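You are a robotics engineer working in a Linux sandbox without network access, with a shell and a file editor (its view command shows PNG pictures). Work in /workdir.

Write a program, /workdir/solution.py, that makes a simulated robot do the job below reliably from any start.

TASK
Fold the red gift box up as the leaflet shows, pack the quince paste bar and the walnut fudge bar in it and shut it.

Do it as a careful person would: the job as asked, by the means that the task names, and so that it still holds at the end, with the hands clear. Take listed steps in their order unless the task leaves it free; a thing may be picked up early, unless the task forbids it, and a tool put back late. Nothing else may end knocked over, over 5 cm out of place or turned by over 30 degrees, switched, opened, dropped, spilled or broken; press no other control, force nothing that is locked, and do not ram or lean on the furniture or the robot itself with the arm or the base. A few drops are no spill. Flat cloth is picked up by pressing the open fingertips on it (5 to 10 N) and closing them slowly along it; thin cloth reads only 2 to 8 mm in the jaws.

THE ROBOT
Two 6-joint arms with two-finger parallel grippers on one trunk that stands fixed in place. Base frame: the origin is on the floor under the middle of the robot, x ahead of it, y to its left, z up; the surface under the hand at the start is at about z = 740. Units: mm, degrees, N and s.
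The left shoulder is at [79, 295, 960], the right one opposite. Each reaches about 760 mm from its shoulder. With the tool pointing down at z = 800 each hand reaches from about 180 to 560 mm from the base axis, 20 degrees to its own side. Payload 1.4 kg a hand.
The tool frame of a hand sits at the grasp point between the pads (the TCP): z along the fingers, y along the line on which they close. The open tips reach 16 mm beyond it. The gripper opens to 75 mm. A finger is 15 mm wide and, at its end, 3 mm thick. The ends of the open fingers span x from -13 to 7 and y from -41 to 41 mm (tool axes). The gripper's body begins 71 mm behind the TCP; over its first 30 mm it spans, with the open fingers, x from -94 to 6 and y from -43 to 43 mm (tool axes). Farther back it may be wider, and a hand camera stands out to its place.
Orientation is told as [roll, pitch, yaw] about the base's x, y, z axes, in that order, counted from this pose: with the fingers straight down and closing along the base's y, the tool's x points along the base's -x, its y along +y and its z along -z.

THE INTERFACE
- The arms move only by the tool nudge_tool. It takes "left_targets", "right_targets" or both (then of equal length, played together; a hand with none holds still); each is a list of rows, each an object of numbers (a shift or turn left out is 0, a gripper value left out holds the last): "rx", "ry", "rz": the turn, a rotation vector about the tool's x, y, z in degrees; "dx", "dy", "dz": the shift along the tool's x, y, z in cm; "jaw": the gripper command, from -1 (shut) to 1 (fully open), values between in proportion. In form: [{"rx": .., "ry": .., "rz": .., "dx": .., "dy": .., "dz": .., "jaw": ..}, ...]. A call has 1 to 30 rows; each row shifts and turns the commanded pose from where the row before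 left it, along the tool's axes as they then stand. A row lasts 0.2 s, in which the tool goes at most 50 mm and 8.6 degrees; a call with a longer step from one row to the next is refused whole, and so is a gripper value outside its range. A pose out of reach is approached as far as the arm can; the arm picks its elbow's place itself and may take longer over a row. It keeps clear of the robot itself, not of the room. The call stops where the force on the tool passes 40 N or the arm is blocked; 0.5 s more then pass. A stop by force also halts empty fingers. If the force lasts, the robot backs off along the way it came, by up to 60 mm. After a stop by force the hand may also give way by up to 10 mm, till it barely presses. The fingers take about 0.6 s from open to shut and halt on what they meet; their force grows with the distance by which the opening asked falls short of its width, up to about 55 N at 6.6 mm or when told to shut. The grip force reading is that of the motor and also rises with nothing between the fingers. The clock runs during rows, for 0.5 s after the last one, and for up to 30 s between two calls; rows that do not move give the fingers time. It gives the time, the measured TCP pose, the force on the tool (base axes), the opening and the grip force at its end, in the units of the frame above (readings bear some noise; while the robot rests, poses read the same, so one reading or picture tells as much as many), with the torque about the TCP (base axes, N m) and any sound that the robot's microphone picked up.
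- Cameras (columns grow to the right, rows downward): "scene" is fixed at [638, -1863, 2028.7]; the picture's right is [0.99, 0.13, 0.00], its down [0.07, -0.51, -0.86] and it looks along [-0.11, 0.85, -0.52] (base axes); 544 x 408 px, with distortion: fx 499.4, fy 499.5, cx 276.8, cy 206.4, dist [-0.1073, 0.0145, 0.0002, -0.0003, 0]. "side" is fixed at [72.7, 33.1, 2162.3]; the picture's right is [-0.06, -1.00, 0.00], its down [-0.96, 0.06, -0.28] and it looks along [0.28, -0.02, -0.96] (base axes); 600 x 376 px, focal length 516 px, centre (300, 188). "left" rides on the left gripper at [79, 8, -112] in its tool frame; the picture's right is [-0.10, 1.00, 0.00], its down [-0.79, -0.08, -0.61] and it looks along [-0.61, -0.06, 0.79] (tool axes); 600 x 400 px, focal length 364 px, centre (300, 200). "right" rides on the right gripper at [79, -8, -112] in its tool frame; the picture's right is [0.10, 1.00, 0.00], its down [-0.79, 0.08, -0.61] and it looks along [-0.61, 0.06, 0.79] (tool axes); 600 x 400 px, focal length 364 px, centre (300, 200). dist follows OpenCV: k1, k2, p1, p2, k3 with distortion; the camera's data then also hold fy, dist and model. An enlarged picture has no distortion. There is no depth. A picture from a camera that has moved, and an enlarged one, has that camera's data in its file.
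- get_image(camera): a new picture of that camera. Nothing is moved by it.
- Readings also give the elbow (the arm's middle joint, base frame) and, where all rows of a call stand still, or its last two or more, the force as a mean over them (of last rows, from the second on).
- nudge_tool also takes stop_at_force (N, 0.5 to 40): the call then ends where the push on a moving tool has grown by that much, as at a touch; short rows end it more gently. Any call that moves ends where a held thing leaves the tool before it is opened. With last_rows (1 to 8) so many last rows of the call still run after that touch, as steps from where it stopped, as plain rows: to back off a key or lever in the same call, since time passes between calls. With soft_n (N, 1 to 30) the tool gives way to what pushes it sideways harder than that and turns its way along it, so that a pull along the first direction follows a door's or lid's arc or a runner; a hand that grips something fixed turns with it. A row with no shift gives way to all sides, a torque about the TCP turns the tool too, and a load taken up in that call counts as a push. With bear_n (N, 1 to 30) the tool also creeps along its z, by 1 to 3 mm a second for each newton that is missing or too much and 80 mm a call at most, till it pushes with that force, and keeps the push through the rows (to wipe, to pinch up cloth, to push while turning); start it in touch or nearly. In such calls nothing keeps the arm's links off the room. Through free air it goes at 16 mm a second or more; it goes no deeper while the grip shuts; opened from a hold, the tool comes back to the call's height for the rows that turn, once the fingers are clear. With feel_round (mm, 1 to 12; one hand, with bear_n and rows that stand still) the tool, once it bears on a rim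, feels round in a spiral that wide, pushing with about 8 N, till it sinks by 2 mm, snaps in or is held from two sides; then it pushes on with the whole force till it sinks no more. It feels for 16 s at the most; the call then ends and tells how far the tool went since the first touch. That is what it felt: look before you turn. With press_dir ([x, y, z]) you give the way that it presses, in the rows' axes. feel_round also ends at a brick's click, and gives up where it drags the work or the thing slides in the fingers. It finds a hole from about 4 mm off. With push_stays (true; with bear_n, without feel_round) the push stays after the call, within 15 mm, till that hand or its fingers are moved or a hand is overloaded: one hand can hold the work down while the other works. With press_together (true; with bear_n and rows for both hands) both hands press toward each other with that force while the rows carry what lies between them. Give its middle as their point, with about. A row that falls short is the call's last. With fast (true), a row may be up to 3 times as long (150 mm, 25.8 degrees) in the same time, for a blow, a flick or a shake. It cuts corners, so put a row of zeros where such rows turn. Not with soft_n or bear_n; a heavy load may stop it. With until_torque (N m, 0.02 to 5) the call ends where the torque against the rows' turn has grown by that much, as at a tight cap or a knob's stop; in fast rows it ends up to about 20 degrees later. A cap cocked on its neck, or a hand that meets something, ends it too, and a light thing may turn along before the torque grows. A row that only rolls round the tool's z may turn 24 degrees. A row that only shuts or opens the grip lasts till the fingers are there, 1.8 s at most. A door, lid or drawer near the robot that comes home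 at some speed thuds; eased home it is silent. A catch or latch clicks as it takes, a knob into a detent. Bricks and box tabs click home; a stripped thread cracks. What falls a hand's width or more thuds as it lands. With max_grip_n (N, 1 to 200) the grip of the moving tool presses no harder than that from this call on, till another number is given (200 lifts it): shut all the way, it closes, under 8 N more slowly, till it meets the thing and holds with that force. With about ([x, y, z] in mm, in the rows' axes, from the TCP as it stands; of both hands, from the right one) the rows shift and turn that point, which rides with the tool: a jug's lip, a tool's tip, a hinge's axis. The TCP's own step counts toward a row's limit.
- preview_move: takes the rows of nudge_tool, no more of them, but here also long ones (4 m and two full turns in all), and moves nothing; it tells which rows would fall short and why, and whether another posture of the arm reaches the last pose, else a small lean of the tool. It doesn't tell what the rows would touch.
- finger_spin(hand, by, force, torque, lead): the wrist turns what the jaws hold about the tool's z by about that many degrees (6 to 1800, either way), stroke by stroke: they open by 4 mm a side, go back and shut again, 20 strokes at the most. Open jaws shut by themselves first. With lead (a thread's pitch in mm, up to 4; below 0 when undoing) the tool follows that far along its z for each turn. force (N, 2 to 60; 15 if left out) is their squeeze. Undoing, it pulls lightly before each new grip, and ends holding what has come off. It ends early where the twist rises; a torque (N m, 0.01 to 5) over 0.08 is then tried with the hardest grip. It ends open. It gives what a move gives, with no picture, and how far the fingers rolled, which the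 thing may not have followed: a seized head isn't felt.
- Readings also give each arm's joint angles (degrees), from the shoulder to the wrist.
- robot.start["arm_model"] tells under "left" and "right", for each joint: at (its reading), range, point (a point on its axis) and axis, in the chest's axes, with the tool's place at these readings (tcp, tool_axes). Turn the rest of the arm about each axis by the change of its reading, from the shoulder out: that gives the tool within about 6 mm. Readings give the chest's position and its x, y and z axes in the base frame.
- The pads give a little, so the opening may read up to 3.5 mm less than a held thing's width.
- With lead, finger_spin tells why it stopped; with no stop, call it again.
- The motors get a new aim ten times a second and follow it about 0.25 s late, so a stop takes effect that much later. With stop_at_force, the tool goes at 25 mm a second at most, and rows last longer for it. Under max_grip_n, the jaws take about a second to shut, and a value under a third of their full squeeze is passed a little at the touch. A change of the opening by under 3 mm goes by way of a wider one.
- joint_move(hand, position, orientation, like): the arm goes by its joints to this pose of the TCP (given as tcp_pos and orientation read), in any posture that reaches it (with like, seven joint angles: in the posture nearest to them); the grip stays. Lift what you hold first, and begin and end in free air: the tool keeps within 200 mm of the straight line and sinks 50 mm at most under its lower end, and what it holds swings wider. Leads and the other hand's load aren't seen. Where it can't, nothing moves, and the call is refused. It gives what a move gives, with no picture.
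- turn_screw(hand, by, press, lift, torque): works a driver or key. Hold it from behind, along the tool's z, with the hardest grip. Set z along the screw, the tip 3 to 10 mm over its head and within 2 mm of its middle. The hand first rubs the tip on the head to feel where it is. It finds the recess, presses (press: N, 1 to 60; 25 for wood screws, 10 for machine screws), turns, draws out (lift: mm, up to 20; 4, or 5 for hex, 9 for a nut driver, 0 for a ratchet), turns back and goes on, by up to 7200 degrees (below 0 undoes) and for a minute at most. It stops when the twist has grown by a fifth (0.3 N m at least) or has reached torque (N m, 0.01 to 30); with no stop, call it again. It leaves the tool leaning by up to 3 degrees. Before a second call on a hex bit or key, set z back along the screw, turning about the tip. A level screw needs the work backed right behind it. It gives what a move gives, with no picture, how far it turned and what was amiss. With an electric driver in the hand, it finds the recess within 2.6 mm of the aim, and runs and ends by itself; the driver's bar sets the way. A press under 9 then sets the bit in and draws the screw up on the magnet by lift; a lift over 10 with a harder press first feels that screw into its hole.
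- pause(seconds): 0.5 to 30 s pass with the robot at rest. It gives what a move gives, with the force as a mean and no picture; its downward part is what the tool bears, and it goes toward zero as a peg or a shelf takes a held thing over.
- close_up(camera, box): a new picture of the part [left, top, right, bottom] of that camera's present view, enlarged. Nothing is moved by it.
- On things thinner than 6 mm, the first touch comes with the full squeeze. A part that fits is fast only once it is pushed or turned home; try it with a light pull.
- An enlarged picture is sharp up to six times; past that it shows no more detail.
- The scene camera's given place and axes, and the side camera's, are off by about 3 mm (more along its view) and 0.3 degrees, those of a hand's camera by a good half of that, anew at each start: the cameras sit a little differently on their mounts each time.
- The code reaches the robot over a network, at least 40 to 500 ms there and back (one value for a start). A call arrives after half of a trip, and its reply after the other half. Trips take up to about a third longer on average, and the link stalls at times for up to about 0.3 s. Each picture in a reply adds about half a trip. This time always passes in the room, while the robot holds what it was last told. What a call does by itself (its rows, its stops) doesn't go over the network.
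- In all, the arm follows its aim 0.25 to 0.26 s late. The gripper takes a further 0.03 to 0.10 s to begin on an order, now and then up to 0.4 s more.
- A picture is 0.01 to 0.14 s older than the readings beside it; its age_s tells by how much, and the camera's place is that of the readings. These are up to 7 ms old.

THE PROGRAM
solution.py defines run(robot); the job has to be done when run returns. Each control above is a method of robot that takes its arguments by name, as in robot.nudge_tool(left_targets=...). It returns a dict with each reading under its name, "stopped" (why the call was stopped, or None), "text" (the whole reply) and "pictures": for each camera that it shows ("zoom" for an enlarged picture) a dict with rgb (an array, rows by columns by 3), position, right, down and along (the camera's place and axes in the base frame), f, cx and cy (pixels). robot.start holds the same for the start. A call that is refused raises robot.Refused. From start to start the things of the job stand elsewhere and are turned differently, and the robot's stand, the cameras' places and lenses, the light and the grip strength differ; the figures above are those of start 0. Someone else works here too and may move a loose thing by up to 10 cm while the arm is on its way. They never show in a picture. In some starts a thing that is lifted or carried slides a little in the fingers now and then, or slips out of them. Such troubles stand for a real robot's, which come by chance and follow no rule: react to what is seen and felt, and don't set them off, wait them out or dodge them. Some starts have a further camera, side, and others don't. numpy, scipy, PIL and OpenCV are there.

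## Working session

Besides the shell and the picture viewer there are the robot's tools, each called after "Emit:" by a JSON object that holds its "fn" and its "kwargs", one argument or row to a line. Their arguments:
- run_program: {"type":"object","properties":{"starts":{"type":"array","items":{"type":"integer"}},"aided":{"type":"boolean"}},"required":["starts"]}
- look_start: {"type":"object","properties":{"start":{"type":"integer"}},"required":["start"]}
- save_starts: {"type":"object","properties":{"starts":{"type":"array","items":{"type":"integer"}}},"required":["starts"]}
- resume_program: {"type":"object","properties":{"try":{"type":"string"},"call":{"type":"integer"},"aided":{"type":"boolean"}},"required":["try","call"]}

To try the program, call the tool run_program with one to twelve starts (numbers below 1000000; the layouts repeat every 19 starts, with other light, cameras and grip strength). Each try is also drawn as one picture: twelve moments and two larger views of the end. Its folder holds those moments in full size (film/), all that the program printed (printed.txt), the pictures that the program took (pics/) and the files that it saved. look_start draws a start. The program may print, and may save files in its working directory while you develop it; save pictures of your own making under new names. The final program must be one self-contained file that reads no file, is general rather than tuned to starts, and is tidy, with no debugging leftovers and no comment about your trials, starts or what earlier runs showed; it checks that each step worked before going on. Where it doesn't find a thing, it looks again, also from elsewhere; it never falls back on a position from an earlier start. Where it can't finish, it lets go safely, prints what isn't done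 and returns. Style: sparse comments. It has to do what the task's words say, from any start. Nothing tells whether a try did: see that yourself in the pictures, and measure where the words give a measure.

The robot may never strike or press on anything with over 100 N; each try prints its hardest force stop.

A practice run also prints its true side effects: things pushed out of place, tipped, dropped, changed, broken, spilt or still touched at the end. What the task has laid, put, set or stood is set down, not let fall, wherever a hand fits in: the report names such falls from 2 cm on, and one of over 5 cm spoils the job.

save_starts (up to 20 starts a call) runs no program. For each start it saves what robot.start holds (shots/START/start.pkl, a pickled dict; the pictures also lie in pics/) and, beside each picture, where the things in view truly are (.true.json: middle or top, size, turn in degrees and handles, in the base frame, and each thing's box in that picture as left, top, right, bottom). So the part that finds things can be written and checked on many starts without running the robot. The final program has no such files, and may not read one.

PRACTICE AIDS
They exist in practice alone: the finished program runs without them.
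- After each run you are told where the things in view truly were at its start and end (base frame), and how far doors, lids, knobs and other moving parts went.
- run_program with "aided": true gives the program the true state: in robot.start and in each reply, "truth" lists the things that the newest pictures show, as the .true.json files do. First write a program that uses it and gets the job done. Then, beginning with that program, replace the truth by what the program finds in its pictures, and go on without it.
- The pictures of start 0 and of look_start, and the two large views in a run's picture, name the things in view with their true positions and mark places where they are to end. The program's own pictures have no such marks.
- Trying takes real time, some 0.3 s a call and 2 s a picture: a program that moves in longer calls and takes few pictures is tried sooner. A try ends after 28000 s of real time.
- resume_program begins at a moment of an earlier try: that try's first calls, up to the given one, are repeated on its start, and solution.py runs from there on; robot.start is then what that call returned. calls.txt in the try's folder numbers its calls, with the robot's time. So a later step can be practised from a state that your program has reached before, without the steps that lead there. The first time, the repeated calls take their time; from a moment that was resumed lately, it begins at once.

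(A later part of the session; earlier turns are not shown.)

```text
astride l 346 tip (-18 66 164) err (1 -4 -2) F (0 4 4) w60.5 | innerL=97 topL=82 outerL=90 bearL=89 front=86 wingL=89 topR=81 back=86 lid=16 tuck=96 bearR=90 wingR=90 box 444,-5,741 -91 0
gathered l 347 tip (-17 38 139) err (0 -7 3) F (0 4 3) w35.1 | innerL=97 topL=82 outerL=90 bearL=90 front=86 fearL=89 wingL=89 topR=81 back=87 lid=16 tuck=131 wingR=90 box 444,-5,741 -91 0
see 348 sh 0.83/374 at 441 5 -90 d -3 10 0.7 lid=15(-1) tuck=130(-0)
in l 349 tip (-14 -18 92) err (-1 5 3) F (1 0 3) w37.9 | innerL=97 topL=82 outerL=90 bearL=90 front=86 fearL=90 wingL=89 topR=81 back=91 lid=66 tuck=123 wingR=90 box 443,-4,741 -91 0
open l 350 tip (-15 -17 81) err (0 -3 2) F (-1 1 4) w74.9 | innerL=97 topL=82 outerL=90 fearR=90 front=85 fearL=90 wingL=89 topR=81 back=91 lid=76 tuck=99 wingR=90 box 442,-4,741 -91 0
see 351 sh 0.89/362 at 437 8 -90 d -5 12 1.2 lid=84(+8) tuck=100(+1)
close l 352 tip (-13 -23 60) err (-1 6 7) F (-6 0 18) w74.8 | innerL=97 topL=82 outerL=90 fearR=90 front=85 fearL=90 wingL=89 topR=81 back=91 lid=91 tuck=88 wingR=90 box 437,-2,741 -91 0
held l 353 tip (-13 -23 61) err (-1 6 7) F (-5 -1 17) w74.9 | innerL=97 topL=82 outerL=90 fearR=90 front=85 fearL=90 wingL=89 topR=81 back=91 lid=91 tuck=88 wingR=90 box 437,-3,741 -91 0
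off l 354 tip (-15 -17 138) err (0 0 0) F (-1 -1 -3) w74.8 | innerL=97 topL=82 outerL=90 fearR=90 front=85 fearL=90 wingL=89 topR=81 innerR=99 lid=91 tuck=88 wingR=90 box 437,-3,741 -91 0
see 357 sh 0.88/628 at 430 3 -90 d -7 6 0.7 back=92 lid=90 tuck=87
The box is folded, packed and shut.
real time 893.9 calls 357

start 87: the program ran to its end; ended at 734 s after 341 calls; force stops 0; side effects: none; picture: runs/098_start87/film.png
truly, at the start (base frame, mm): red gift box middle [420.0, 75.0, 741.0], turned -59.0 degrees; quince paste bar middle [485.0, 343.0, 749.0], turned -61.0 degrees; red gift box inside top [423.0, 77.0, 743.0], turned -59.0 degrees; walnut fudge bar middle [338.0, -223.0, 749.0], turned 87.0 degrees; red gift box right front ear middle [402.0, -62.0, 741.0], turned to -0.0 degrees (shut 90.0, open 0.0); red gift box front wall middle [346.0, 31.0, 741.0], turned to 0.0 degrees (shut 90.0, open 0.0); red gift box right outer wall middle [482.0, -28.0, 741.0], turned to -0.0 degrees (shut 90.0, open 0.0); red gift box right wall top middle [500.0, -59.0, 741.0], turned to 0.0 degrees (shut 90.0, open 0.0); red gift box right inner wall middle [518.0, -89.0, 741.0], turned to 0.0 degrees (shut 90.0, open 0.0); red gift box left front ear middle [291.0, 125.0, 741.0], turned to -0.0 degrees (shut 90.0, open 0.0); red gift box right back ear middle [549.0, 26.0, 741.0], turned to 0.0 degrees (shut 90.0, open 0.0); red gift box back wall middle [494.0, 120.0, 741.0], turned to -0.0 degrees (shut 90.0, open 0.0); red gift box left outer wall middle [358.0, 179.0, 741.0], turned to -0.0 degrees (shut 90.0, open 0.0); red gift box left wall top middle [339.0, 210.0, 741.0], turned to 0.0 degrees (shut 90.0, open 0.0); red gift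 box left back ear middle [437.0, 212.0, 741.0], turned to 0.0 degrees (shut 90.0, open 0.0); red gift box left inner wall middle [321.0, 240.0, 741.0], turned to 0.0 degrees (shut 90.0, open 0.0)
truly, at the end (base frame, mm): red gift box middle [431.0, 1.0, 741.0], turned -90.0 degrees; quince paste bar middle [437.0, 3.0, 752.0], turned -89.0 degrees; red gift box inside top [435.0, 1.0, 743.0], turned -90.0 degrees; walnut fudge bar middle [438.0, 0.0, 771.0], turned 87.0 degrees; red gift box left wall top middle [431.0, 86.0, 807.0], turned to 80.7 degrees (shut 90.0, open 0.0); red gift box right wall top middle [432.0, -84.0, 807.0], turned to 80.2 degrees (shut 90.0, open 0.0); red gift box left outer wall middle [431.0, 89.0, 774.0], turned to 89.6 degrees (shut 90.0, open 0.0); red gift box left front ear middle [399.0, 86.0, 774.0], turned to 89.5 degrees (shut 90.0, open 0.0); red gift box right outer wall middle [432.0, -88.0, 774.0], turned to 89.6 degrees (shut 90.0, open 0.0); red gift box right front ear middle [399.0, -84.0, 774.0], turned to 89.5 degrees (shut 90.0, open 0.0); red gift box left inner wall middle [431.0, 82.0, 776.0], turned to 98.6 degrees (shut 90.0, open 0.0); red gift box left lid wing middle [432.0, 78.0, 780.0], turned to 89.1 degrees (shut 90.0, open 0.0); red gift box right inner wall middle [432.0, -81.0, 776.0], turned to 99.1 degrees (shut 90.0, open 0.0); red gift box right lid wing middle [433.0, -76.0, 780.0], turned to 90.1 degrees (shut 90.0, open 0.0); red gift box right back ear middle [461.0, -84.0, 772.0], turned to 89.5 degrees (shut 90.0, open 0.0); red gift box left back ear middle [460.0, 86.0, 772.0], turned to 89.5 degrees (shut 90.0, open 0.0)
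truly, parts that move: red gift box right front ear turns from 90 (shut) to 0 (open) degrees: -0 at the start, -35.5 to 152 on the way, 89.5 at the end; red gift box front wall turns from 90 (shut) to 0 (open) degrees: 0 at the start, 0 to 148.8 on the way, 85.9 at the end; red gift box right outer wall turns from 90 (shut) to 0 (open) degrees: -0 at the start, -0 to 90 on the way, 89.6 at the end; red gift box right wall top turns from 90 (shut) to 0 (open) degrees: 0 at the start, 0 to 98.1 on the way, 80.2 at the end; red gift box right inner wall turns from 90 (shut) to 0 (open) degrees: 0 at the start, 0 to 111.1 on the way, 99.1 at the end; red gift box left front ear turns from 90 (shut) to 0 (open) degrees: -0 at the start, -35.5 to 162 on the way, 89.5 at the end; red gift box right back ear turns from 90 (shut) to 0 (open) degrees: 0 at the start, -28.6 to 149.1 on the way, 89.5 at the end; red gift box back wall turns from 90 (shut) to 0 (open) degrees: -0 at the start, -0.3 to 147.3 on the way, 91.2 at the end
 lid=-0(-2) tuck=3(+2) wingR=90(-0)
MARK bend_tuck 317 t 674.0 real 778
tuck gripped l 319 tip (-22 55 190) err (-2 -1 -2) F (-4 -7 0) w2.1 | topR=80 fearL=90 bearR=90 back=86 outerL=90 topL=81 bearL=90 innerL=99 wingL=89 lid=3 tuck=9 wingR=90 box 437,-1,741 -90 0
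lid held l 320 tip (-22 62 188) err (-2 -1 0) F (-1 -5 9) w2.1 | topR=80 fearL=90 bearR=90 back=86 outerL=90 topL=81 bearL=90 innerL=99 wingL=89 tuck=10 wingR=90 box 437,-1,742 -90 0
tuck l 321 tip (-24 66 167) err (0 2 -2) F (-2 -2 6) w2.1 | front=86 topR=80 fearL=90 back=86 outerL=90 topL=81 bearL=90 innerL=99 wingL=89 tuck=101 wingR=90 box 438,-1,749 -90 8
lid free l 325 tip (-73 -11 211) err (-2 4 0) F (2 1 -1) w25.0 | front=86 topR=80 fearL=90 back=86 outerL=90 topL=81 bearL=90 innerL=99 wingL=89 lid=1.5 tuck=58 wingR=90 box 436,-2,741 -90 0
see 328 sh 0.85/971 at 435 -2 -90 d -1 -0 0.2 back=87 lid=0(-1) tuck=57(-1)
MARK shut_lid 328 t 698.9 real 802
astride l 330 tip (-7 66 163) err (-1 -4 -2) F (-1 3 1) w59.9 | front=86 topR=80 bearR=90 back=86 outerL=90 topL=81 bearL=90 innerL=99 wingL=89 lid=14 tuck=97 wingR=90 box 436,-2,741 -90 0
gathered l 331 tip (-6 42 144) err (-2 -10 -3) F (0 6 4) w35.3 | front=86 topR=80 fearL=90 back=86 outerL=90 topL=81 bearL=90 innerL=99 wingL=89 lid=14 tuck=128 wingR=90 box 436,-2,741 -90 0
see 332 sh 0.88/386 at 434 0 -90 d -2 2 0.0 lid=13(-1) tuck=128(+0)
in l 333 tip (-4 -17 89) err (-2 5 6) F (1 1 2) w36.6 | fearR=90 front=86 topR=80 fearL=90 back=91 outerL=90 topL=81 innerL=99 wingL=89 lid=70 tuck=121 wingR=90 box 436,-1,741 -90 0
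open l 334 tip (-3 -18 78) err (-3 -2 5) F (0 2 4) w75.1 | fearR=90 front=86 topR=80 innerR=99 fearL=90 outerL=90 topL=81 innerL=99 wingL=89 lid=79 tuck=98 wingR=90 box 435,0,741 -90 0
see 335 sh 0.90/349 at 432 2 -90 d -3 2 0.0 lid=80(+1) tuck=99(+1)
close l 336 tip (-4 -24 61) err (0 7 7) F (-8 -2 19) w75.1 | fearR=90 front=86 topR=80 innerR=99 fearL=90 outerL=90 topL=81 innerL=99 wingL=89 lid=91 tuck=88 wingR=90 box 431,1,741 -90 0
held l 337 tip (-4 -24 61) err (-1 7 6) F (-7 -1 17) w75.1 | fearR=90 front=86 topR=80 innerR=99 fearL=90 outerL=90 topL=81 innerL=99 wingL=89 lid=91 tuck=88 wingR=90 box 431,1,741 -90 0
off l 338 tip (-3 -20 137) err (-2 2 0) F (0 0 -2) w75.1 | fearR=90 front=86 topR=80 innerR=99 fearL=90 outerL=90 topL=81 innerL=99 wingL=89 lid=91 tuck=88 wingR=90 box 431,1,741 -90 0
see 341 sh 0.89/691 at 427 0 -90 d -4 -1 0.0 back=91 lid=92 tuck=87
The box is folded, packed and shut.
real time 838.5 calls 341

start 104: the program ran to its end; ended at 1511 s after 674 calls; force stops 1, the hardest at 40 N; side effects: none; picture: runs/098_start104/film.png
truly, at the start (base frame, mm): red gift box middle [361.0, 122.0, 741.0], turned -64.0 degrees; quince paste bar middle [380.0, 521.0, 749.0], turned 173.0 degrees; red gift box inside top [365.0, 123.0, 743.0], turned -64.0 degrees; walnut fudge bar middle [328.0, -154.0, 749.0], turned -80.0 degrees; red gift box front wall middle [284.0, 84.0, 741.0], turned to 0.0 degrees (shut 90.0, open 0.0); red gift box right front ear middle [332.0, -13.0, 741.0], turned to -0.0 degrees (shut 90.0, open 0.0); red gift box left back ear middle [391.0, 257.0, 741.0], turned to 0.0 degrees (shut 90.0, open 0.0); red gift box left inner wall middle [278.0, 295.0, 741.0], turned to 0.0 degrees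 (shut 90.0, open 0.0); red gift box left wall top middle [293.0, 263.0, 741.0], turned to 0.0 degrees (shut 90.0, open 0.0); red gift box left lid wing middle [472.0, 287.0, 741.0], turned to 0.0 degrees (shut 90.0, open 0.0); red gift box left outer wall middle [309.0, 230.0, 741.0], turned to -0.0 degrees (shut 90.0, open 0.0); red gift box right outer wall middle [414.0, 13.0, 741.0], turned to -0.0 degrees (shut 90.0, open 0.0); red gift box right wall top middle [430.0, -20.0, 741.0], turned to 0.0 degrees (shut 90.0, open 0.0); red gift box left front ear middle [237.0, 182.0, 741.0], turned to -0.0 degrees (shut 90.0, open 0.0); red gift box back wall middle [439.0, 159.0, 741.0], turned to -0.0 degrees (shut 90.0, open 0.0); red gift box right inner wall middle [445.0, -51.0, 741.0], turned to 0.0 degrees (shut 90.0, open 0.0)
truly, at the end (base frame, mm): red gift box middle [376.0, 1.0, 741.0], turned -92.0 degrees; quince paste bar middle [402.0, -1.0, 752.0], turned 88.0 degrees; red gift box inside top [380.0, 1.0, 743.0], turned -92.0 degrees; walnut fudge bar middle [400.0, -3.0, 771.0], turned -90.0 degrees; red gift box left lid wing middle [401.0, 89.0, 853.0], turned to 60.1 degrees (shut 90.0, open 0.0); red gift box right lid wing middle [392.0, -78.0, 852.0], turned to 86.8 degrees (shut 90.0, open 0.0); red gift box tuck flap middle [380.0, 1.0, 898.0], turned to 98.5 degrees (shut 90.0, open 0.0); red gift box left wall top middle [380.0, 130.0, 795.0], turned to 51.0 degrees (shut 90.0, open 0.0); red gift box left inner wall middle [379.0, 98.0, 804.0], turned to 67.8 degrees (shut 90.0, open 0.0); red gift box right wall top middle [373.0, -84.0, 807.0], turned to 82.7 degrees (shut 90.0, open 0.0); red gift box left front ear middle [348.0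, 87.0, 773.0], turned to 90.1 degrees (shut 90.0, open 0.0); red gift box left outer wall middle [380.0, 110.0, 766.0], turned to 49.8 degrees (shut 90.0, open 0.0); red gift box lid middle [418.0, -1.0, 858.0], turned to 12.7 degrees (shut 90.0, open 0.0); red gift box right outer wall middle [373.0, -88.0, 774.0], turned to 89.6 degrees (shut 90.0, open 0.0); red gift box right inner wall middle [373.0, -81.0, 775.0], turned to 96.6 degrees (shut 90.0, open 0.0); red gift box left back ear middle [409.0, 86.0, 773.0], turned to 86.4 degrees (shut 90.0, open 0.0)
truly, parts that move: red gift box front wall turns from 90 (shut) to 0 (open) degrees: 0 at the start, 0 to 144.6 on the way, 89.1 at the end; red gift box right front ear turns from 90 (shut) to 0 (open) degrees: -0 at the start, -22.5 to 150.3 on the way, 89.5 at the end; red gift box left back ear turns from 90 (shut) to 0 (open) degrees: 0 at the start, -71.3 to 144.9 on the way, 86.4 at the end; red gift box left inner wall turns from 90 (shut) to 0 (open) degrees: 0 at the start, -0.7 to 110.2 on the way, 67.8 at the end; red gift box left wall top turns from 90 (shut) to 0 (open) degrees: 0 at the start, -0.8 to 97.6 on the way, 51 at the end; red gift box left lid wing turns from 90 (shut) to 0 (open) degrees: 0 at the start, -0.1 to 153.8 on the way, 60.1 at the end; red gift box left outer wall turns from 90 (shut) to 0 (open) degrees: -0 at the start, -0 to 90.4 on the way, 49.8 at the end; red gift box right outer wall turns from 90 (shut) to 0 (open) degrees: -0 at the start, -0 to 89.9 on the way, 89.6 at the end
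 402,-11,746 -96 5
off l 639 tip (-13 34 138) err (5 0 -1) F (-1 -1 -2) w74.7 | front=90 bearL=87 innerL=68 topL=51 wingL=61 topR=83 fearL=90 back=91 innerR=96 lid=16 tuck=98 wingR=87 box 372,0,741 -89 0
see 642 sh 0.60/440 at 367 7 -89 d -6 5 1.6 back=90 lid=12 tuck=98(-1)
see 645 sh 0.74/767 at 369 9 -89 d -4 7 1.6 back=91 lid=10(-1) tuck=98(-0)
gripped l 647 tip (-54 -61 45) err (3 0 3) F (0 0 4) w2.7 | front=89 bearL=86 innerL=67 topL=52 wingL=61 outerL=50 topR=83 fearL=90 back=90 innerR=97 lid=13 tuck=118 box 373,2,741 -90 0
turned l 648 tip (-56 -59 49) err (2 7 -1) F (-2 -3 3) w2.7 | front=89 bearL=86 innerL=67 topL=52 wingL=61 outerL=50 topR=83 fearL=90 back=90 innerR=97 lid=13 tuck=116 box 423,-10,744 -92 2
see 652 sh 0.76/807 at 428 -1 -95 d -3 6 1.5 back=89 front=90 lid=11(-0)
astride l 654 tip (-21 29 140) err (6 -1 12) F (1 5 1) w51.7 | front=89 bearL=85 innerL=65 topL=54 wingL=62 topR=83 fearL=90 back=88 innerR=97 lid=18 tuck=114 wingR=87 box 431,-7,741 -97 0
gathered l 655 tip (-19 24 130) err (4 -10 3) F (0 4 2) w38.5 | front=89 bearL=85 innerL=66 topL=54 wingL=61 topR=83 fearL=90 back=89 innerR=97 lid=22 tuck=134 wingR=87 box 429,-7,741 -96 0
see 656 sh 0.81/331 at 425 -2 -95 d -4 5 1.0 lid=23(+1) tuck=130(-5)
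in l 657 tip (-16 34 134) err (-3 -23 -39) F (-1 2 9) w38.1 | front=89 bearL=86 innerL=66 topL=54 wingL=56 topR=83 fearL=90 back=89 innerR=97 lid=26 tuck=166 wingR=87 box 404,-9,741 -96 0
open l 658 tip (-14 33 105) err (-5 -26 -23) F (-3 -1 13) w75.2 | front=89 bearL=87 innerL=67 wingL=55 outerR=90 topR=83 fearL=90 back=91 innerR=97 lid=23 tuck=109 wingR=87 box 401,-9,743 -96 2
see 659 sh 0.87/295 at 399 -3 -95 d -2 6 1.4 lid=23(-0) tuck=111(+2)
close l 660 tip (-12 25 95) err (-7 -22 -28) F (-7 -6 26) w75.2 | front=89 bearL=87 innerL=67 wingL=53 outerR=90 topR=83 fearL=90 back=90 innerR=97 lid=26 tuck=109 wingR=87 box 402,-9,744 -96 2
held l 661 tip (-11 28 97) err (-9 -27 -29) F (-6 -3 22) w75.2 | front=89 bearL=93 innerL=68 wingL=41 outerR=90 topR=83 fearL=95 back=90 innerR=97 lid=32 tuck=109 wingR=87 box 404,-11,746 -97 5
off l 662 tip (-15 33 134) err (4 -2 3) F (0 0 -2) w75.2 | front=89 bearL=87 innerL=69 topL=51 wingL=61 topR=83 fearL=90 back=90 innerR=97 lid=16 tuck=98 wingR=87 box 376,-1,741 -91 0
see 665 sh 0.63/483 at 370 6 -91 d -6 5 1.4 back=90 lid=13 tuck=98(-1)
see 668 sh 0.75/769 at 372 7 -91 d -4 6 1.3 back=91 lid=12(-1) tuck=99(+0)
Stopped: could not shut the lid. Not done: shut the lid.
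real time 1760.7 calls 674

start 106: the program ran to its end; ended at 910 s after 375 calls; force stops 1, the hardest at 40 N; side effects: none; picture: runs/098_start106/film.png
truly, at the start (base frame, mm): red gift box middle [420.0, 75.0, 741.0], turned -59.0 degrees; quince paste bar middle [486.0, 343.0, 749.0], turned -61.0 degrees; red gift box inside top [423.0, 77.0, 743.0], turned -59.0 degrees; walnut fudge bar middle [338.0, -223.0, 749.0], turned 87.0 degrees; red gift box left inner wall middle [321.0, 240.0, 741.0], turned to 0.0 degrees (shut 90.0, open 0.0); red gift box left wall top middle [339.0, 210.0, 741.0], turned to 0.0 degrees (shut 90.0, open 0.0); red gift box left back ear middle [437.0, 212.0, 741.0], turned to 0.0 degrees (shut 90.0, open 0.0); red gift box left outer wall middle [358.0, 179.0, 741.0], turned to -0.0 degrees (shut 90.0, open 0.0); red gift box left lid wing middle [515.0, 250.0, 741.0], turned to 0.0 degrees (shut 90.0, open 0.0); red gift box left front ear middle [291.0, 125.0, 741.0], turned to -0.0 degrees (shut 90.0, open 0.0); red gift box back wall middle [494.0, 120.0, 741.0], turned to -0.0 degrees (shut 90.0, open 0.0); red gift box front wall middle [346.0, 31.0, 741.0], turned to 0.0 degrees (shut 90.0, open 0.0); red gift box right front ear middle [402.0, -62.0, 741.0], turned to -0.0 degrees (shut 90.0, open 0.0); red gift box lid middle [567.0, 163.0, 741.0], turned to -0.0 degrees (shut 90.0, open 0.0); red gift box tuck flap middle [637.0, 205.0, 741.0], turned to -0.0 degrees (shut 90.0, open 0.0); red gift box right outer wall middle [482.0, -29.0, 741.0], turned to -0.0 degrees (shut 90.0, open 0.0)
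truly, at the end (base frame, mm): red gift box middle [429.0, -7.0, 741.0], turned -92.0 degrees; quince paste bar middle [435.0, -6.0, 752.0], turned -92.0 degrees; walnut fudge bar middle [435.0, -9.0, 771.0], turned 88.0 degrees; red gift box left wall top middle [431.0, 78.0, 807.0], turned to 81.0 degrees (shut 90.0, open 0.0); red gift box right wall top middle [426.0, -92.0, 807.0], turned to 87.6 degrees (shut 90.0, open 0.0); red gift box left front ear middle [398.0, 79.0, 774.0], turned to 89.5 degrees (shut 90.0, open 0.0); red gift box left outer wall middle [431.0, 81.0, 774.0], turned to 89.6 degrees (shut 90.0, open 0.0); red gift box right outer wall middle [426.0, -96.0, 774.0], turned to 89.6 degrees (shut 90.0, open 0.0); red gift box right front ear middle [394.0, -91.0, 774.0], turned to 89.4 degrees (shut 90.0, open 0.0); red gift box left inner wall middle [431.0, 74.0, 776.0], turned to 98.3 degrees (shut 90.0, open 0.0); red gift box left lid wing middle [432.0, 70.0, 780.0], turned to 89.3 degrees (shut 90.0, open 0.0); red gift box right inner wall middle [426.0, -88.0, 775.0], turned to 91.7 degrees (shut 90.0, open 0.0); red gift box right lid wing middle [428.0, -84.0, 780.0], turned to 90.4 degrees (shut 90.0, open 0.0); red gift box right back ear middle [456.0, -93.0, 772.0], turned to 89.5 degrees (shut 90.0, open 0.0); red gift box left back ear middle [460.0, 77.0, 772.0], turned to 89.5 degrees (shut 90.0, open 0.0); red gift box lid middle [429.0, -7.0, 804.0], turned to 91.4 degrees (shut 90.0, open 0.0)
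truly, parts that move: red gift box left inner wall turns from 90 (shut) to 0 (open) degrees: 0 at the start, -0.8 to 110.1 on the way, 98.3 at the end; red gift box left wall top turns from 90 (shut) to 0 (open) degrees: 0 at the start, -0.8 to 98.4 on the way, 81 at the end; red gift box left back ear turns from 90 (shut) to 0 (open) degrees: 0 at the start, -33.7 to 149.6 on the way, 89.5 at the end; red gift box left outer wall turns from 90 (shut) to 0 (open) degrees: -0 at the start, -0 to 90 on the way, 89.6 at the end; red gift box left lid wing turns from 90 (shut) to 0 (open) degrees: 0 at the start, 0 to 152.4 on the way, 89.3 at the end; red gift box left front ear turns from 90 (shut) to 0 (open) degrees: -0 at the start, -30.7 to 161.9 on the way, 89.5 at the end; red gift box back wall turns from 90 (shut) to 0 (open) degrees: -0 at the start, -0.3 to 148.4 on the way, 91.2 at the end; red gift box front wall turns from 90 (shut) to 0 (open) degrees: 0 at the start, 0 to 147.8 on the way, 85.4 at the end
0)
MARK bend_tuck 351 t 840.8 real 876
tuck gripped l 353 tip (-22 60 188) err (-1 -2 -1) F (-4 -7 0) w2.2 | innerL=98 topL=81 bearL=90 outerL=90 wingL=89 fearL=90 back=86 lid=-0.9 tuck=11 topR=88 bearR=89 wingR=90 box 436,-9,741 -93 0
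lid held l 354 tip (-22 61 186) err (-1 -2 1) F (-3 -6 7) w2.2 | innerL=98 topL=81 bearL=90 outerL=90 wingL=89 fearL=90 back=86 lid=-0.7 tuck=9 topR=88 bearR=89 wingR=90 box 436,-9,741 -93 0
tuck l 355 tip (-24 64 168) err (1 1 -3) F (-2 -2 4) w2.2 | innerL=98 topL=81 bearL=90 outerL=90 wingL=89 fearL=90 back=86 front=86 lid=-5 tuck=102 topR=88 wingR=90 box 437,-9,745 -93 4
lid free l 359 tip (-71 -10 212) err (-1 1 -1) F (2 2 0) w25.1 | innerL=98 topL=81 bearL=90 outerL=90 wingL=89 fearL=90 back=86 front=86 lid=-2.2 tuck=59 topR=88 wingR=90 box 435,-10,741 -92 0
see 362 sh 0.87/983 at 431 -12 -93 d -4 -2 -0.7 back=87 lid=-3(-0) tuck=59(-0)
MARK shut_lid 362 t 869.0 real 904
astride l 364 tip (-6 70 163) err (1 -3 0) F (1 6 3) w61.3 | innerL=98 topL=81 bearL=90 outerL=90 wingL=89 back=86 front=86 lid=14 tuck=99 topR=88 bearR=89 wingR=90 box 435,-10,741 -92 0
gathered l 365 tip (-5 41 141) err (-1 -7 1) F (2 6 5) w34.9 | innerL=98 topL=81 bearL=90 outerL=90 wingL=89 fearL=90 back=87 front=86 lid=13 tuck=129 topR=88 wingR=90 box 435,-10,741 -92 0
see 366 sh 0.89/388 at 431 -10 -93 d -4 -0 -0.8 lid=12(-0) tuck=131(+2)
in l 367 tip (-5 -20 88) err (-1 5 7) F (1 2 2) w37.1 | innerL=98 topL=81 outerL=90 wingL=89 fearL=90 back=91 front=86 fearR=90 lid=71 tuck=119 topR=88 wingR=90 box 435,-10,741 -92 0
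open l 368 tip (-4 -19 79) err (-1 -2 4) F (0 2 3) w75.0 | innerL=98 topL=81 outerL=90 wingL=89 fearL=90 front=86 fearR=90 lid=78 tuck=98 innerR=92 topR=88 wingR=90 box 433,-9,741 -92 0
see 369 sh 0.84/338 at 428 -8 -93 d -5 1 -0.5 lid=82(+4) tuck=98(+0)
close l 370 tip (-5 -24 61) err (1 7 6) F (-7 -1 18) w74.7 | innerL=98 topL=81 outerL=90 wingL=89 fearL=90 front=85 fearR=90 lid=91 tuck=88 innerR=92 topR=88 wingR=90 box 428,-7,741 -92 0
held l 371 tip (-4 -25 61) err (0 7 6) F (-7 -2 17) w74.8 | innerL=98 topL=81 outerL=90 wingL=89 fearL=90 front=85 fearR=89 lid=91 tuck=88 innerR=92 topR=88 wingR=90 box 429,-7,741 -92 0
off l 372 tip (-3 -22 137) err (-1 3 0) F (0 0 -2) w74.4 | innerL=98 topL=81 outerL=90 wingL=89 fearL=90 front=85 fearR=89 lid=91 tuck=88 innerR=92 topR=88 wingR=90 box 429,-7,741 -92 0
see 375 sh 0.89/678 at 421 -9 -92 d -8 -2 -0.1 back=92 lid=90 tuck=90
The box is folded, packed and shut.
real time 943.2 calls 375

start 97: the program ran to its end; ended at 794 s after 346 calls; force stops 0; side effects: none; picture: runs/098_start97/film.png
truly, at the start (base frame, mm): red gift box middle [497.0, 45.0, 741.0], turned -157.0 degrees; quince paste bar middle [515.0, 239.0, 749.0], turned -14.0 degrees; red gift box inside top [499.0, 41.0, 743.0], turned -157.0 degrees; walnut fudge bar middle [487.0, -376.0, 749.0], turned 42.0 degrees; red gift box right front ear middle [364.0, 81.0, 741.0], turned to -0.0 degrees (shut 90.0, open 0.0); red gift box right inner wall middle [320.0, -30.0, 741.0], turned to 0.0 degrees (shut 90.0, open 0.0); red gift box front wall middle [464.0, 124.0, 741.0], turned to 0.0 degrees (shut 90.0, open 0.0); red gift box right wall top middle [353.0, -16.0, 741.0], turned to 0.0 degrees (shut 90.0, open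 0.0); red gift box right back ear middle [430.0, -76.0, 741.0], turned to 0.0 degrees (shut 90.0, open 0.0); red gift box right outer wall middle [386.0, -2.0, 741.0], turned to -0.0 degrees (shut 90.0, open 0.0); red gift box right lid wing middle [471.0, -153.0, 741.0], turned to 0.0 degrees (shut 90.0, open 0.0); red gift box left front ear middle [565.0, 165.0, 741.0], turned to -0.0 degrees (shut 90.0, open 0.0); red gift box back wall middle [531.0, -35.0, 741.0], turned to -0.0 degrees (shut 90.0, open 0.0); red gift box lid middle [564.0, -114.0, 741.0], turned to -0.0 degrees (shut 90.0, open 0.0); red gift box left outer wall middle [609.0, 91.0, 741.0], turned to -0.0 degrees (shut 90.0, open 0.0); red gift box left wall top middle [642.0, 105.0, 741.0], turned to 0.0 degrees (shut 90.0, open 0.0)
truly, at the end (base frame, mm): red gift box middle [427.0, 0.0, 741.0], turned -88.0 degrees; quince paste bar middle [441.0, -1.0, 752.0], turned -87.0 degrees; red gift box inside top [431.0, 0.0, 743.0], turned -88.0 degrees; walnut fudge bar middle [434.0, -3.0, 771.0], turned 91.0 degrees; red gift box right wall top middle [430.0, -85.0, 807.0], turned to 82.3 degrees (shut 90.0, open 0.0); red gift box left wall top middle [423.0, 85.0, 807.0], turned to 84.5 degrees (shut 90.0, open 0.0); red gift box right outer wall middle [430.0, -89.0, 774.0], turned to 89.6 degrees (shut 90.0, open 0.0); red gift box right front ear middle [398.0, -86.0, 774.0], turned to 89.5 degrees (shut 90.0, open 0.0); red gift box left outer wall middle [423.0, 88.0, 774.0], turned to 89.6 degrees (shut 90.0, open 0.0); red gift box left front ear middle [391.0, 84.0, 774.0], turned to 89.5 degrees (shut 90.0, open 0.0); red gift box right inner wall middle [430.0, -81.0, 775.0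], turned to 97.0 degrees (shut 90.0, open 0.0); red gift box left inner wall middle [424.0, 81.0, 775.0], turned to 94.8 degrees (shut 90.0, open 0.0); red gift box left lid wing middle [425.0, 77.0, 780.0], turned to 89.9 degrees (shut 90.0, open 0.0); red gift box left back ear middle [453.0, 86.0, 772.0], turned to 89.5 degrees (shut 90.0, open 0.0); red gift box lid middle [427.0, 0.0, 804.0], turned to 91.4 degrees (shut 90.0, open 0.0); red gift box tuck flap middle [375.0, -2.0, 773.0], turned to 88.2 degrees (shut 90.0, open 0.0)
truly, parts that move: red gift box right front ear turns from 90 (shut) to 0 (open) degrees: -0 at the start, -29.8 to 156.1 on the way, 89.5 at the end; red gift box right inner wall turns from 90 (shut) to 0 (open) degrees: 0 at the start, 0 to 109.8 on the way, 97 at the end; red gift box front wall turns from 90 (shut) to 0 (open) degrees: 0 at the start, 0 to 147.6 on the way, 86.4 at the end; red gift box right wall top turns from 90 (shut) to 0 (open) degrees: 0 at the start, 0 to 98.2 on the way, 82.3 at the end; red gift box right back ear turns from 90 (shut) to 0 (open) degrees: 0 at the start, -28.2 to 148.7 on the way, 89.5 at the end; red gift box right outer wall turns from 90 (shut) to 0 (open) degrees: -0 at the start, -0 to 89.9 on the way, 89.6 at the end; red gift box right lid wing turns from 90 (shut) to 0 (open) degrees: 0 at the start, 0 to 153.4 on the way, 90 at the end; red gift box left front ear turns from 90 (shut) to 0 (open) degrees: -0 at the start, -29.8 to 157.1 on the way, 89.5 at the end
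ck=3(+2) wingR=89(-1)
MARK bend_tuck 322 t 729.8 real 826
tuck gripped l 324 tip (-23 57 188) err (-1 -1 0) F (-4 -6 0) w1.9 | front=87 topR=82 wingR=90 fearL=89 back=86 lid=3 outerL=90 topL=84 tuck=9 bearL=89 innerL=95 wingL=90 box 436,-1,741 -90 0
lid held l 325 tip (-23 64 186) err (-1 0 1) F (-2 -5 8) w2.0 | topR=82 bearR=89 wingR=90 fearL=89 back=86 lid=0.6 outerL=90 topL=84 tuck=9 bearL=89 innerL=95 wingL=90 box 436,-1,742 -90 1
tuck l 326 tip (-25 68 166) err (1 3 -1) F (-2 -2 6) w2.0 | front=87 topR=82 wingR=90 fearL=89 back=86 lid=0.6 outerL=90 topL=84 tuck=101 bearL=89 innerL=95 wingL=90 box 437,-1,749 -90 8
lid free l 330 tip (-72 -7 210) err (-1 3 1) F (1 2 -1) w25.1 | front=87 topR=82 wingR=90 fearL=89 back=86 lid=1.6 outerL=90 topL=84 tuck=58 bearL=89 innerL=95 wingL=90 box 435,-2,741 -89 0
see 333 sh 0.84/961 at 435 -3 -90 d 0 -1 -0.6 back=86 lid=1(-0) tuck=57(-1)
MARK shut_lid 333 t 756.1 real 852
astride l 335 tip (-6 65 159) err (-1 -3 2) F (1 6 4) w59.5 | front=87 topR=82 bearR=90 wingR=90 back=86 lid=15 outerL=90 topL=84 tuck=100 bearL=89 innerL=95 wingL=90 box 435,-2,741 -89 0
gathered l 336 tip (-6 38 137) err (-1 -6 3) F (2 4 3) w35.4 | front=87 topR=82 wingR=90 fearL=90 back=89 lid=14 outerL=90 topL=84 tuck=131 bearL=90 innerL=95 wingL=90 box 435,-2,741 -89 0
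see 337 sh 0.89/376 at 434 -2 -90 d -1 0 -0.7 lid=14(+0) tuck=129(-2)
in l 338 tip (-6 -15 88) err (0 6 7) F (0 0 3) w40.5 | fearR=90 front=87 topR=82 wingR=90 fearL=90 back=91 lid=69 outerL=90 topL=84 tuck=119 innerL=95 wingL=90 box 433,-1,741 -89 0
open l 339 tip (-6 -15 79) err (0 -1 4) F (-1 1 4) w74.7 | fearR=90 front=86 topR=82 wingR=90 fearL=90 back=91 lid=77 outerL=90 topL=84 tuck=99 innerL=95 wingL=90 box 432,-1,741 -89 0
see 340 sh 0.90/340 at 431 -0 -89 d -1 1 -0.0 lid=78(+1) tuck=102(+3)
close l 341 tip (-6 -22 61) err (0 9 7) F (-7 -1 19) w74.7 | fearR=90 innerR=97 front=86 topR=82 wingR=90 fearL=90 lid=91 outerL=90 topL=84 tuck=88 innerL=95 wingL=90 box 427,0,741 -88 0
held l 342 tip (-5 -22 61) err (0 9 6) F (-6 -1 16) w74.7 | fearR=90 innerR=97 front=86 topR=82 wingR=90 fearL=90 lid=91 outerL=90 topL=84 tuck=88 innerL=95 wingL=90 box 427,0,741 -88 0
off l 343 tip (-4 -16 137) err (-1 3 1) F (0 -1 -3) w74.7 | fearR=90 innerR=97 front=86 topR=82 wingR=90 fearL=90 lid=91 outerL=90 topL=84 tuck=88 innerL=95 wingL=90 box 427,0,741 -88 0
see 346 sh 0.86/678 at 423 -2 -88 d -4 -2 -0.2 back=92 lid=88 tuck=89
The box is folded, packed and shut.
real time 888.3 calls 346
```

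```bash
cd /workdir; cp final.py bak/final_a.py; grep -n "MARK\|Starting" runs/098_start104/printed.txt | cut -c1-200; awk '/MARK raise_front/,/MARK pack_quince/' runs/098_start104/printed.txt | cut -c1-230 | head -120
```

```text
3:MARK clear_quince_paste_bar_away 63 t 113.9 real 115
4:MARK clear_walnut_fudge_bar_away 63 t 113.9 real 115
31:MARK lay_blank_ready 131 t 219.3 real 216
62:MARK raise_back_wall 153 t 247.8 real 256
93:MARK raise_front_wall 207 t 363.4 real 419
102:MARK turn_box 225 t 404.0 real 463
106:MARK fold_right_ears_in 232 t 421.1 real 481
114:MARK fold_left_ears_in 249 t 466.4 real 525
123:MARK raise_left_outer_wall 270 t 518.4 real 579
140:MARK lock_left_inner_wall 296 t 582.5 real 641
144:Starting over: stopped in row 5 (right hand): the force on the tool passed its limit at 40 N (the readings are from after the stop); the commanded pose is now the measured one
154:MARK raise_right_outer_wall 326 t 649.7 real 707
166:MARK lock_right_inner_wall 348 t 695.2 real 755
177:MARK let_go_of_base 365 t 731.4 real 796
179:MARK pack_quince_paste_bar 369 t 738.2 real 804
189:MARK pack_walnut_fudge_bar 386 t 771.0 real 833
199:MARK bend_left_wing 404 t 805.1 real 863
209:MARK bend_right_wing 419 t 844.9 real 909
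219:MARK bend_tuck 434 t 886.4 real 957
226:MARK shut_lid 445 t 913.1 real 988
MARK raise_front_wall 207 t 363.4 real 419
glance 211 7 gain 1154 of 163635
hold l 213 tip (-43 30 -2) err (3 0 2) F (-2 -3 18) w0.1 | front=13 bearL=-39 back=80 lid=-21 bearR=-40 box 402,-36,742 -13 0
wedged r 214 tip (-28 -104 8) err (5 4 6) F (1 -1 -3) w0.0 | front=17 bearL=-39 back=80 lid=-21 bearR=-40 box 403,-36,742 -13 0
pushed 135 r 215 tip (-29 -11 36) err (4 0 3) F (-3 -5 7) w0.0 | front=137 fearR=-4 bearL=-38 fearL=-4 back=80 lid=-20 bearR=-38 box 404,-35,742 -13 0
pushed 143 r 216 tip (-29 -7 30) err (4 3 1) F (-4 -8 13) w0.0 | front=144 fearR=-18 bearL=-37 fearL=-18 back=80 lid=-20 bearR=-38 box 404,-35,741 -13 0
held 143 r 218 tip (-29 -7 30) err (3 1 1) F (-2 -6 9) w0.0 | front=145 fearR=-22 bearL=-36 fearL=-22 back=80 lid=-20 bearR=-37 box 404,-34,741 -13 0
front off r 222 tip (-23 -136 87) err (1 -1 -2) F (1 0 -2) w0.0 | front=85 fearR=-10 bearL=-36 fearL=-10 back=80 lid=-13 tuck=-1.1 box 404,-34,741 -13 0
see 225 sh 0.93/797 at 401 -29 -12 d -3 5 1.2 back=80(+0) front=85(+0) lid=-14(-1) fearL=-9(+1) fearR=-10(+0)
MARK turn_box 225 t 404.0 real 463
gripped l 227 tip (-47 -49 48) err (-2 -1 0) F (-2 1 4) w2.4 | front=90 fearR=-10 bearL=-36 fearL=-10 back=81 lid=-13 bearR=-37 box 404,-38,741 -13 0
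turned l 228 tip (-48 -60 49) err (-2 -2 -1) F (-1 -2 0) w2.4 | front=90 fearR=-10 bearL=-36 fearL=-10 back=80 lid=-13 bearR=-37 box 433,-7,742 -92 1
see 232 sh 0.90/753 at 429 -1 -91 d -4 6 0.8 back=80 front=85 lid=-12(+2)
MARK fold_right_ears_in 232 t 421.1 real 481
glance 236 8 gain 1173 of 143871
pin l 237 tip (-40 -20 -3) err (-1 3 3) F (-1 -4 22) w0.0 | front=85 fearR=-10 bearL=-36 fearL=-10 back=80 lid=-13 box 433,-7,741 -92 0
bearR r 241 tip (48 39 27) err (2 -6 -1) F (2 -3 2) w0.0 | front=85 fearR=-10 bearL=-36 fearL=-10 back=80 lid=-13 bearR=160 box 433,-7,741 -92 0
bearR off r 242 tip (168 27 80) err (1 2 1) F (0 -1 -2) w0.0 | front=85 fearR=-10 bearL=-36 fearL=-10 back=80 bearR=94 box 433,-7,741 -92 0
fearR r 246 tip (49 -38 22) err (4 9 0) F (1 2 0) w0.0 | front=76 fearR=150 bearL=-36 fearL=-10 back=80 lid=-13 bearR=94 box 433,-8,741 -92 0
fearR off r 247 tip (172 -28 80) err (-2 1 -1) F (-2 -2 -2) w0.0 | front=76 fearR=88 bearL=-36 fearL=-10 back=80 lid=-13 bearR=94 box 433,-8,741 -92 0
see 249 sh 0.87/173 at 430 2 -91 d -3 10 0.6 front=76(+1) back=79(-1) fearR=87(-1) bearR=93(-1)
MARK fold_left_ears_in 249 t 466.4 real 525
see 253 sh 0.92/618 at 430 0 -91 d -3 7 1.0 front=76 back=79
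glance 257 3 gain 5305 of 128426
pin r 258 tip (26 -17 -3) err (2 0 3) F (1 -4 23) w0.0 | front=76 fearR=88 fearL=-10 back=80 lid=-13 bearR=94 box 433,-7,741 -92 0
bearL l 262 tip (-67 42 31) err (3 -11 -5) F (-2 -3 3) w0.1 | front=76 fearR=88 bearL=145 fearL=-10 back=62 lid=-13 bearR=94 box 433,-7,741 -92 0
bearL off l 263 tip (-185 27 81) err (2 -3 0) F (1 0 -2) w0.1 | front=76 fearR=88 bearL=84 fearL=-10 back=73 bearR=94 box 433,-7,741 -92 0
fearL l 267 tip (-62 -41 22) err (-5 6 0) F (-1 3 -2) w0.1 | front=76 fearR=88 bearL=84 fearL=154 back=73 lid=-13 bearR=94 box 433,-7,741 -92 0
fearL off l 268 tip (-186 -37 79) err (2 0 0) F (0 0 -1) w0.1 | front=75 fearR=88 bearL=84 fearL=90 back=73 lid=-13 bearR=94 box 433,-7,741 -92 0
see 270 sh 0.93/179 at 431 0 -91 d -2 7 1.3 front=75(+0) back=73(-0) fearL=90(-0) bearL=84(-0)
MARK raise_left_outer_wall 270 t 518.4 real 579
back held l 272 tip (-83 54 19) err (2 2 12) F (-1 6 -5) w0.2 | front=75 fearR=88 bearL=84 fearL=90 back=92 bearR=94 box 434,-6,741 -92 0
back up l 273 tip (-147 -39 183) err (0 2 2) F (0 -1 -3) w0.2 | front=75 fearR=88 bearL=84 fearL=90 back=92 lid=-13 bearR=94 box 434,-6,741 -92 0
front up l 274 tip (-150 -67 186) err (3 0 -1) F (0 0 -2) w0.2 | front=86 fearR=88 bearL=84 fearL=90 back=92 lid=-13 bearR=94 box 434,-6,741 -92 0
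engaged l 277 tip (-226 -14 -1) err (-1 1 -1) F (-5 2 3) w74.8 | front=86 fearR=88 bearL=84 fearL=90 back=92 lid=-13 bearR=94 box 434,-6,741 -92 0
scoop up l 278 tip (-186 -17 53) err (-30 4 -5) F (-1 0 -3) w74.4 | front=86 fearR=88 bearL=84 innerL=-0.7 topL=-0.8 outerL=0.7 fearL=90 back=92 bearR=94 box 434,-6,741 -92 0
scoop l 279 tip (-243 -11 25) err (3 -3 1) F (0 0 3) w74.4 | front=86 fearR=88 bearL=84 innerL=-0.7 topL=-0.8 outerL=0.7 fearL=90 back=92 lid=-13 bearR=94 box 434,-6,741 -92 0
engaged l 281 tip (-226 -14 0) err (-1 1 -2) F (-7 1 4) w74.8 | front=86 fearR=88 bearL=84 innerL=-0.7 topL=-0.8 outerL=0.8 fearL=90 back=92 lid=-13 bearR=94 box 434,-6,741 -92 0
under l 282 tip (-224 -17 24) err (19 0 11) F (-4 -2 3) w74.5 | front=86 fearR=88 bearL=84 innerL=10 topL=10 outerL=0.6 fearL=90 back=92 lid=-13 bearR=94 box 435,-7,741 -93 0
engaged l 286 tip (-226 -19 -1) err (-1 1 -1) F (-6 1 5) w74.8 | front=86 fearR=88 bearL=84 fearL=90 back=92 lid=-13 bearR=94 box 435,-7,741 -93 0
scoop up l 287 tip (-208 -18 51) err (-9 0 -3) F (-4 0 -1) w74.6 | front=86 fearR=88 bearL=84 innerL=22 topL=27 fearL=90 back=92 bearR=94 box 435,-7,741 -93 0
scoop l 288 tip (-242 -23 24) err (1 5 2) F (1 0 2) w74.2 | front=86 fearR=88 bearL=84 innerL=6 topL=8 fearL=90 back=92 lid=-13 bearR=94 box 435,-7,741 -93 0
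engaged l 290 tip (-221 -18 0) err (-6 0 -2) F (-5 2 3) w74.9 | front=86 fearR=88 bearL=84 innerL=6 topL=8 fearL=90 back=92 lid=-13 bearR=94 box 435,-7,741 -93 0
under l 291 tip (-204 -19 31) err (0 2 4) F (0 0 1) w74.3 | front=86 fearR=88 bearL=84 innerL=11 topL=15 outerL=8 fearL=90 back=92 bearR=94 box 435,-7,741 -93 0
side 90 l 293 tip (-89 -17 116) err (-7 2 -1) F (0 0 -2) w30.2 | front=86 fearR=88 bearL=89 innerL=12 topL=16 outerL=82 fearL=90 back=90 lid=-13 bearR=94 box 436,-7,741 -93 0
side off l 294 tip (-225 -19 155) err (0 0 -1) F (0 0 -1) w30.2 | front=85 fearR=88 bearL=85 innerL=7 outerL=42 fearL=90 back=90 lid=-13 bearR=94 box 436,-7,741 -93 0
see 296 sh 0.71/185 at 435 -2 -90 d -1 5 2.8 front=85(-1) back=90(+1) outerL=43(+1)
MARK lock_left_inner_wall 296 t 582.5 real 641
roll 0 l 298 tip (-92 -16 112) err (-7 3 1) F (-1 0 -3) w0.0 | front=85 fearR=88 bearL=89 innerL=9 topL=12 outerL=85 fearL=90 back=89 lid=-13 bearR=94 box 436,-7,741 -93 0
roll 125 l 300 tip (-59 -6 36) err (8 -5 8) F (0 0 3) w64.3 | front=86 fearR=88 bearL=89 innerL=35 topL=98 outerL=89 fearL=89 back=89 bearR=94 box 436,-7,741 -93 0
roll 160 l 301 tip (-77 -6 23) err (7 -6 2) F (2 -1 5) w28.2 | front=86 fearR=88 bearL=89 innerL=64 topL=97 outerL=89 fearL=90 back=89 bearR=94 box 436,-6,741 -93 0
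Starting over: stopped in row 5 (right hand): the force on the tool passed its limit at 40 N (the readings are from after the stop); the commanded pose is now the measured one
see 313 sh 0.90/799 at 432 0 -92 d -4 7 1.3 front=86(+0) back=86 outerL=91(+1) innerL=100(-9)
glance 317 3 gain 3197 of 147340
pin r 318 tip (28 -19 -3) err (0 3 3) F (5 -6 25) w0.0 | front=85 fearR=88 bearL=90 innerL=109 topL=69 outerL=90 fearL=90 back=86 lid=-12 bearR=94 box 436,-7,741 -93 0
seat l 319 tip (-90 -33 60) err (0 5 4) F (-5 -4 15) w0.0 | front=85 fearR=88 bearL=90 innerL=110 topL=69 outerL=90 fearL=90 back=86 bearR=94 box 436,-7,741 -93 0
seated l 320 tip (-120 -33 115) err (0 4 3) F (1 -1 -2) w0.0 | front=85 fearR=88 bearL=90 innerL=109 topL=69 outerL=90 fearL=90 back=86 bearR=94 box 436,-7,741 -93 0
see 322 sh 0.71/149 at 436 -3 -91 d 0 4 2.0 front=83(-2) back=87(+0) outerL=92(+2) innerL=100(-9)
seat l 323 tip (-89 -29 60) err (1 1 4) F (-6 -5 17) w0.0 | front=85 fearR=88 bearL=90 innerL=110 topL=69 outerL=90 fearL=90 back=86 bearR=94 box 437,-7,741 -93 0
seated l 324 tip (-119 -31 113) err (1 3 5) F (1 0 -3) w0.0 | front=85 fearR=88 bearL=90 innerL=109 topL=70 outerL=90 fearL=90 back=86 bearR=94 box 437,-7,741 -93 0
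see 326 sh 0.77/140 at 435 -1 -91 d -2 6 2.3 front=85(-1) back=87(+0) outerL=90(+0) innerL=100(-9)
MARK raise_right_outer_wall 326 t 649.7 real 707
see 330 sh 0.90/791 at 433 -0 -92 d -3 7 1.3 front=86 back=86
glance 334 4 gain 104 of 124092
pin l 335 tip (-41 -22 -4) err (0 5 3) F (-3 -6 24) w0.1 | front=85 fearR=88 bearL=90 innerL=109 topL=70 outerL=90 fearL=90 back=86 lid=-12 bearR=93 box 436,-7,741 -93 0
engaged r 338 tip (213 -8 -1) err (1 5 -1) F (5 2 3) w74.9 | front=85 fearR=88 bearL=90 innerL=109 topL=70 outerL=90 fearL=90 back=86 bearR=93 box 436,-7,741 -93 0
scoop up r 339 tip (197 -7 49) err (6 3 -1) F (5 0 -1) w74.9 | front=85 fearR=88 bearL=90 innerL=109 topL=70 outerL=90 outerR=1.4 topR=26 fearL=90 back=86 innerR=16 bearR=93 box 436,-7,741 -93 0
scoop r 340 tip (228 -4 24) err (-1 1 2) F (-1 -1 1) w74.9 | front=85 fearR=88 bearL=90 innerL=109 topL=70 outerL=90 topR=9 fearL=90 back=86 innerR=2.1 bearR=93 box 436,-7,741 -93 0
engaged r 342 tip (210 -8 -1) err (4 4 -1) F (5 2 4) w74.9 | front=85 fearR=88 bearL=90 innerL=109 topL=70 outerL=90 topR=9 fearL=90 back=86 innerR=2.2 bearR=93 box 436,-7,741 -93 0
under r 343 tip (190 -10 31) err (1 5 4) F (0 -1 2) w74.9 | front=85 fearR=88 bearL=90 innerL=109 topL=70 outerL=90 outerR=9 topR=16 fearL=90 back=86 innerR=7 bearR=93 box 437,-7,741 -93 0
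side 90 r 345 tip (77 -12 116) err (5 4 -1) F (1 -1 -1) w29.6 | front=85 fearR=88 bearL=90 innerL=109 topL=70 outerL=90 outerR=82 topR=17 fearL=90 back=86 innerR=8 box 437,-8,741 -93 0
side off r 346 tip (211 -7 155) err (0 2 -2) F (1 -1 -2) w29.5 | front=85 fearR=88 bearL=90 innerL=109 topL=70 outerL=90 fearL=90 back=86 innerR=4 lid=-12 bearR=93 box 437,-8,741 -93 0
see 348 sh 0.86/191 at 435 4 -92 d -2 12 0.9 front=86(+0) back=86(-0) outerR=42
MARK lock_right_inner_wall 348 t 695.2 real 755
roll 0 r 350 tip (79 -11 114) err (5 4 -1) F (0 1 -4) w0.1 | front=85 fearR=89 bearL=90 innerL=108 topL=70 outerL=90 outerR=84 topR=13 fearL=90 back=86 innerR=5 box 437,-8,741 -93 0
roll 125 r 352 tip (44 -5 35) err (-8 -2 8) F (1 -2 3) w64.4 | front=85 fearR=89 bearL=90 innerL=108 topL=70 outerL=90 outerR=88 topR=96 fearL=90 back=87 innerR=38 bearR=89 box 437,-8,741 -93 0
roll 160 r 353 tip (63 0 23) err (-7 -7 2) F (-2 0 3) w28.6 | front=85 fearR=90 bearL=90 innerL=108 topL=70 outerL=90 outerR=89 topR=96 fearL=90 back=87 innerR=66 bearR=89 box 437,-8,741 -93 0
home r 354 tip (76 -2 27) err (0 -5 -1) F (-2 3 -1) w8.4 | front=86 fearR=90 bearL=89 innerL=84 topL=60 outerL=87 outerR=90 topR=70 fearL=89 back=87 innerR=110 bearR=90 box 438,-8,741 -93 0
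light r 356 tip (77 -8 26) err (-1 0 4) F (-1 2 0) w8.9 | front=86 fearR=90 bearL=89 innerL=84 topL=60 outerL=87 outerR=90 topR=70 fearL=89 back=86 innerR=110 bearR=90 box 438,-8,742 -93 0
down r 357 tip (79 -10 21) err (-3 2 5) F (1 -4 23) w8.8 | front=86 fearR=90 bearL=89 innerL=84 topL=60 outerL=87 outerR=90 topR=79 fearL=89 back=86 innerR=101 bearR=90 box 438,-8,741 -93 0
light r 360 tip (78 -11 25) err (-3 3 5) F (-1 0 0) w9.3 | front=86 fearR=90 bearL=89 innerL=84 topL=60 outerL=87 outerR=90 topR=80 fearL=89 back=86 innerR=100 bearR=90 box 438,-9,742 -93 0 heard: click, click
down r 361 tip (79 -17 -2) err (-5 9 28) F (-1 0 14) w9.2 | front=86 fearR=90 bearL=89 innerL=84 topL=60 outerL=87 outerR=90 topR=83 fearL=89 back=86 innerR=97 bearR=90 box 438,-9,741 -93 0
rolled r 363 tip (78 -34 111) err (-3 1 -1) F (-1 0 -1) w40.1 | front=86 fearR=89 bearL=89 innerL=84 topL=60 outerL=87 outerR=90 topR=83 fearL=89 back=86 innerR=97 box 438,-9,741 -93 0
see 365 sh 0.94/144 at 434 -2 -92 d -4 8 0.8 front=87(+1) back=86(-1) outerR=88(-1) innerR=100(+3)
MARK let_go_of_base 365 t 731.4 real 796
see 369 sh 0.75/671 at 415 23 -96 d -5 7 1.1 back=87 lid=-11(+0) tuck=-1(-0)
MARK pack_quince_paste_bar 369 t 738.2 real 804
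```

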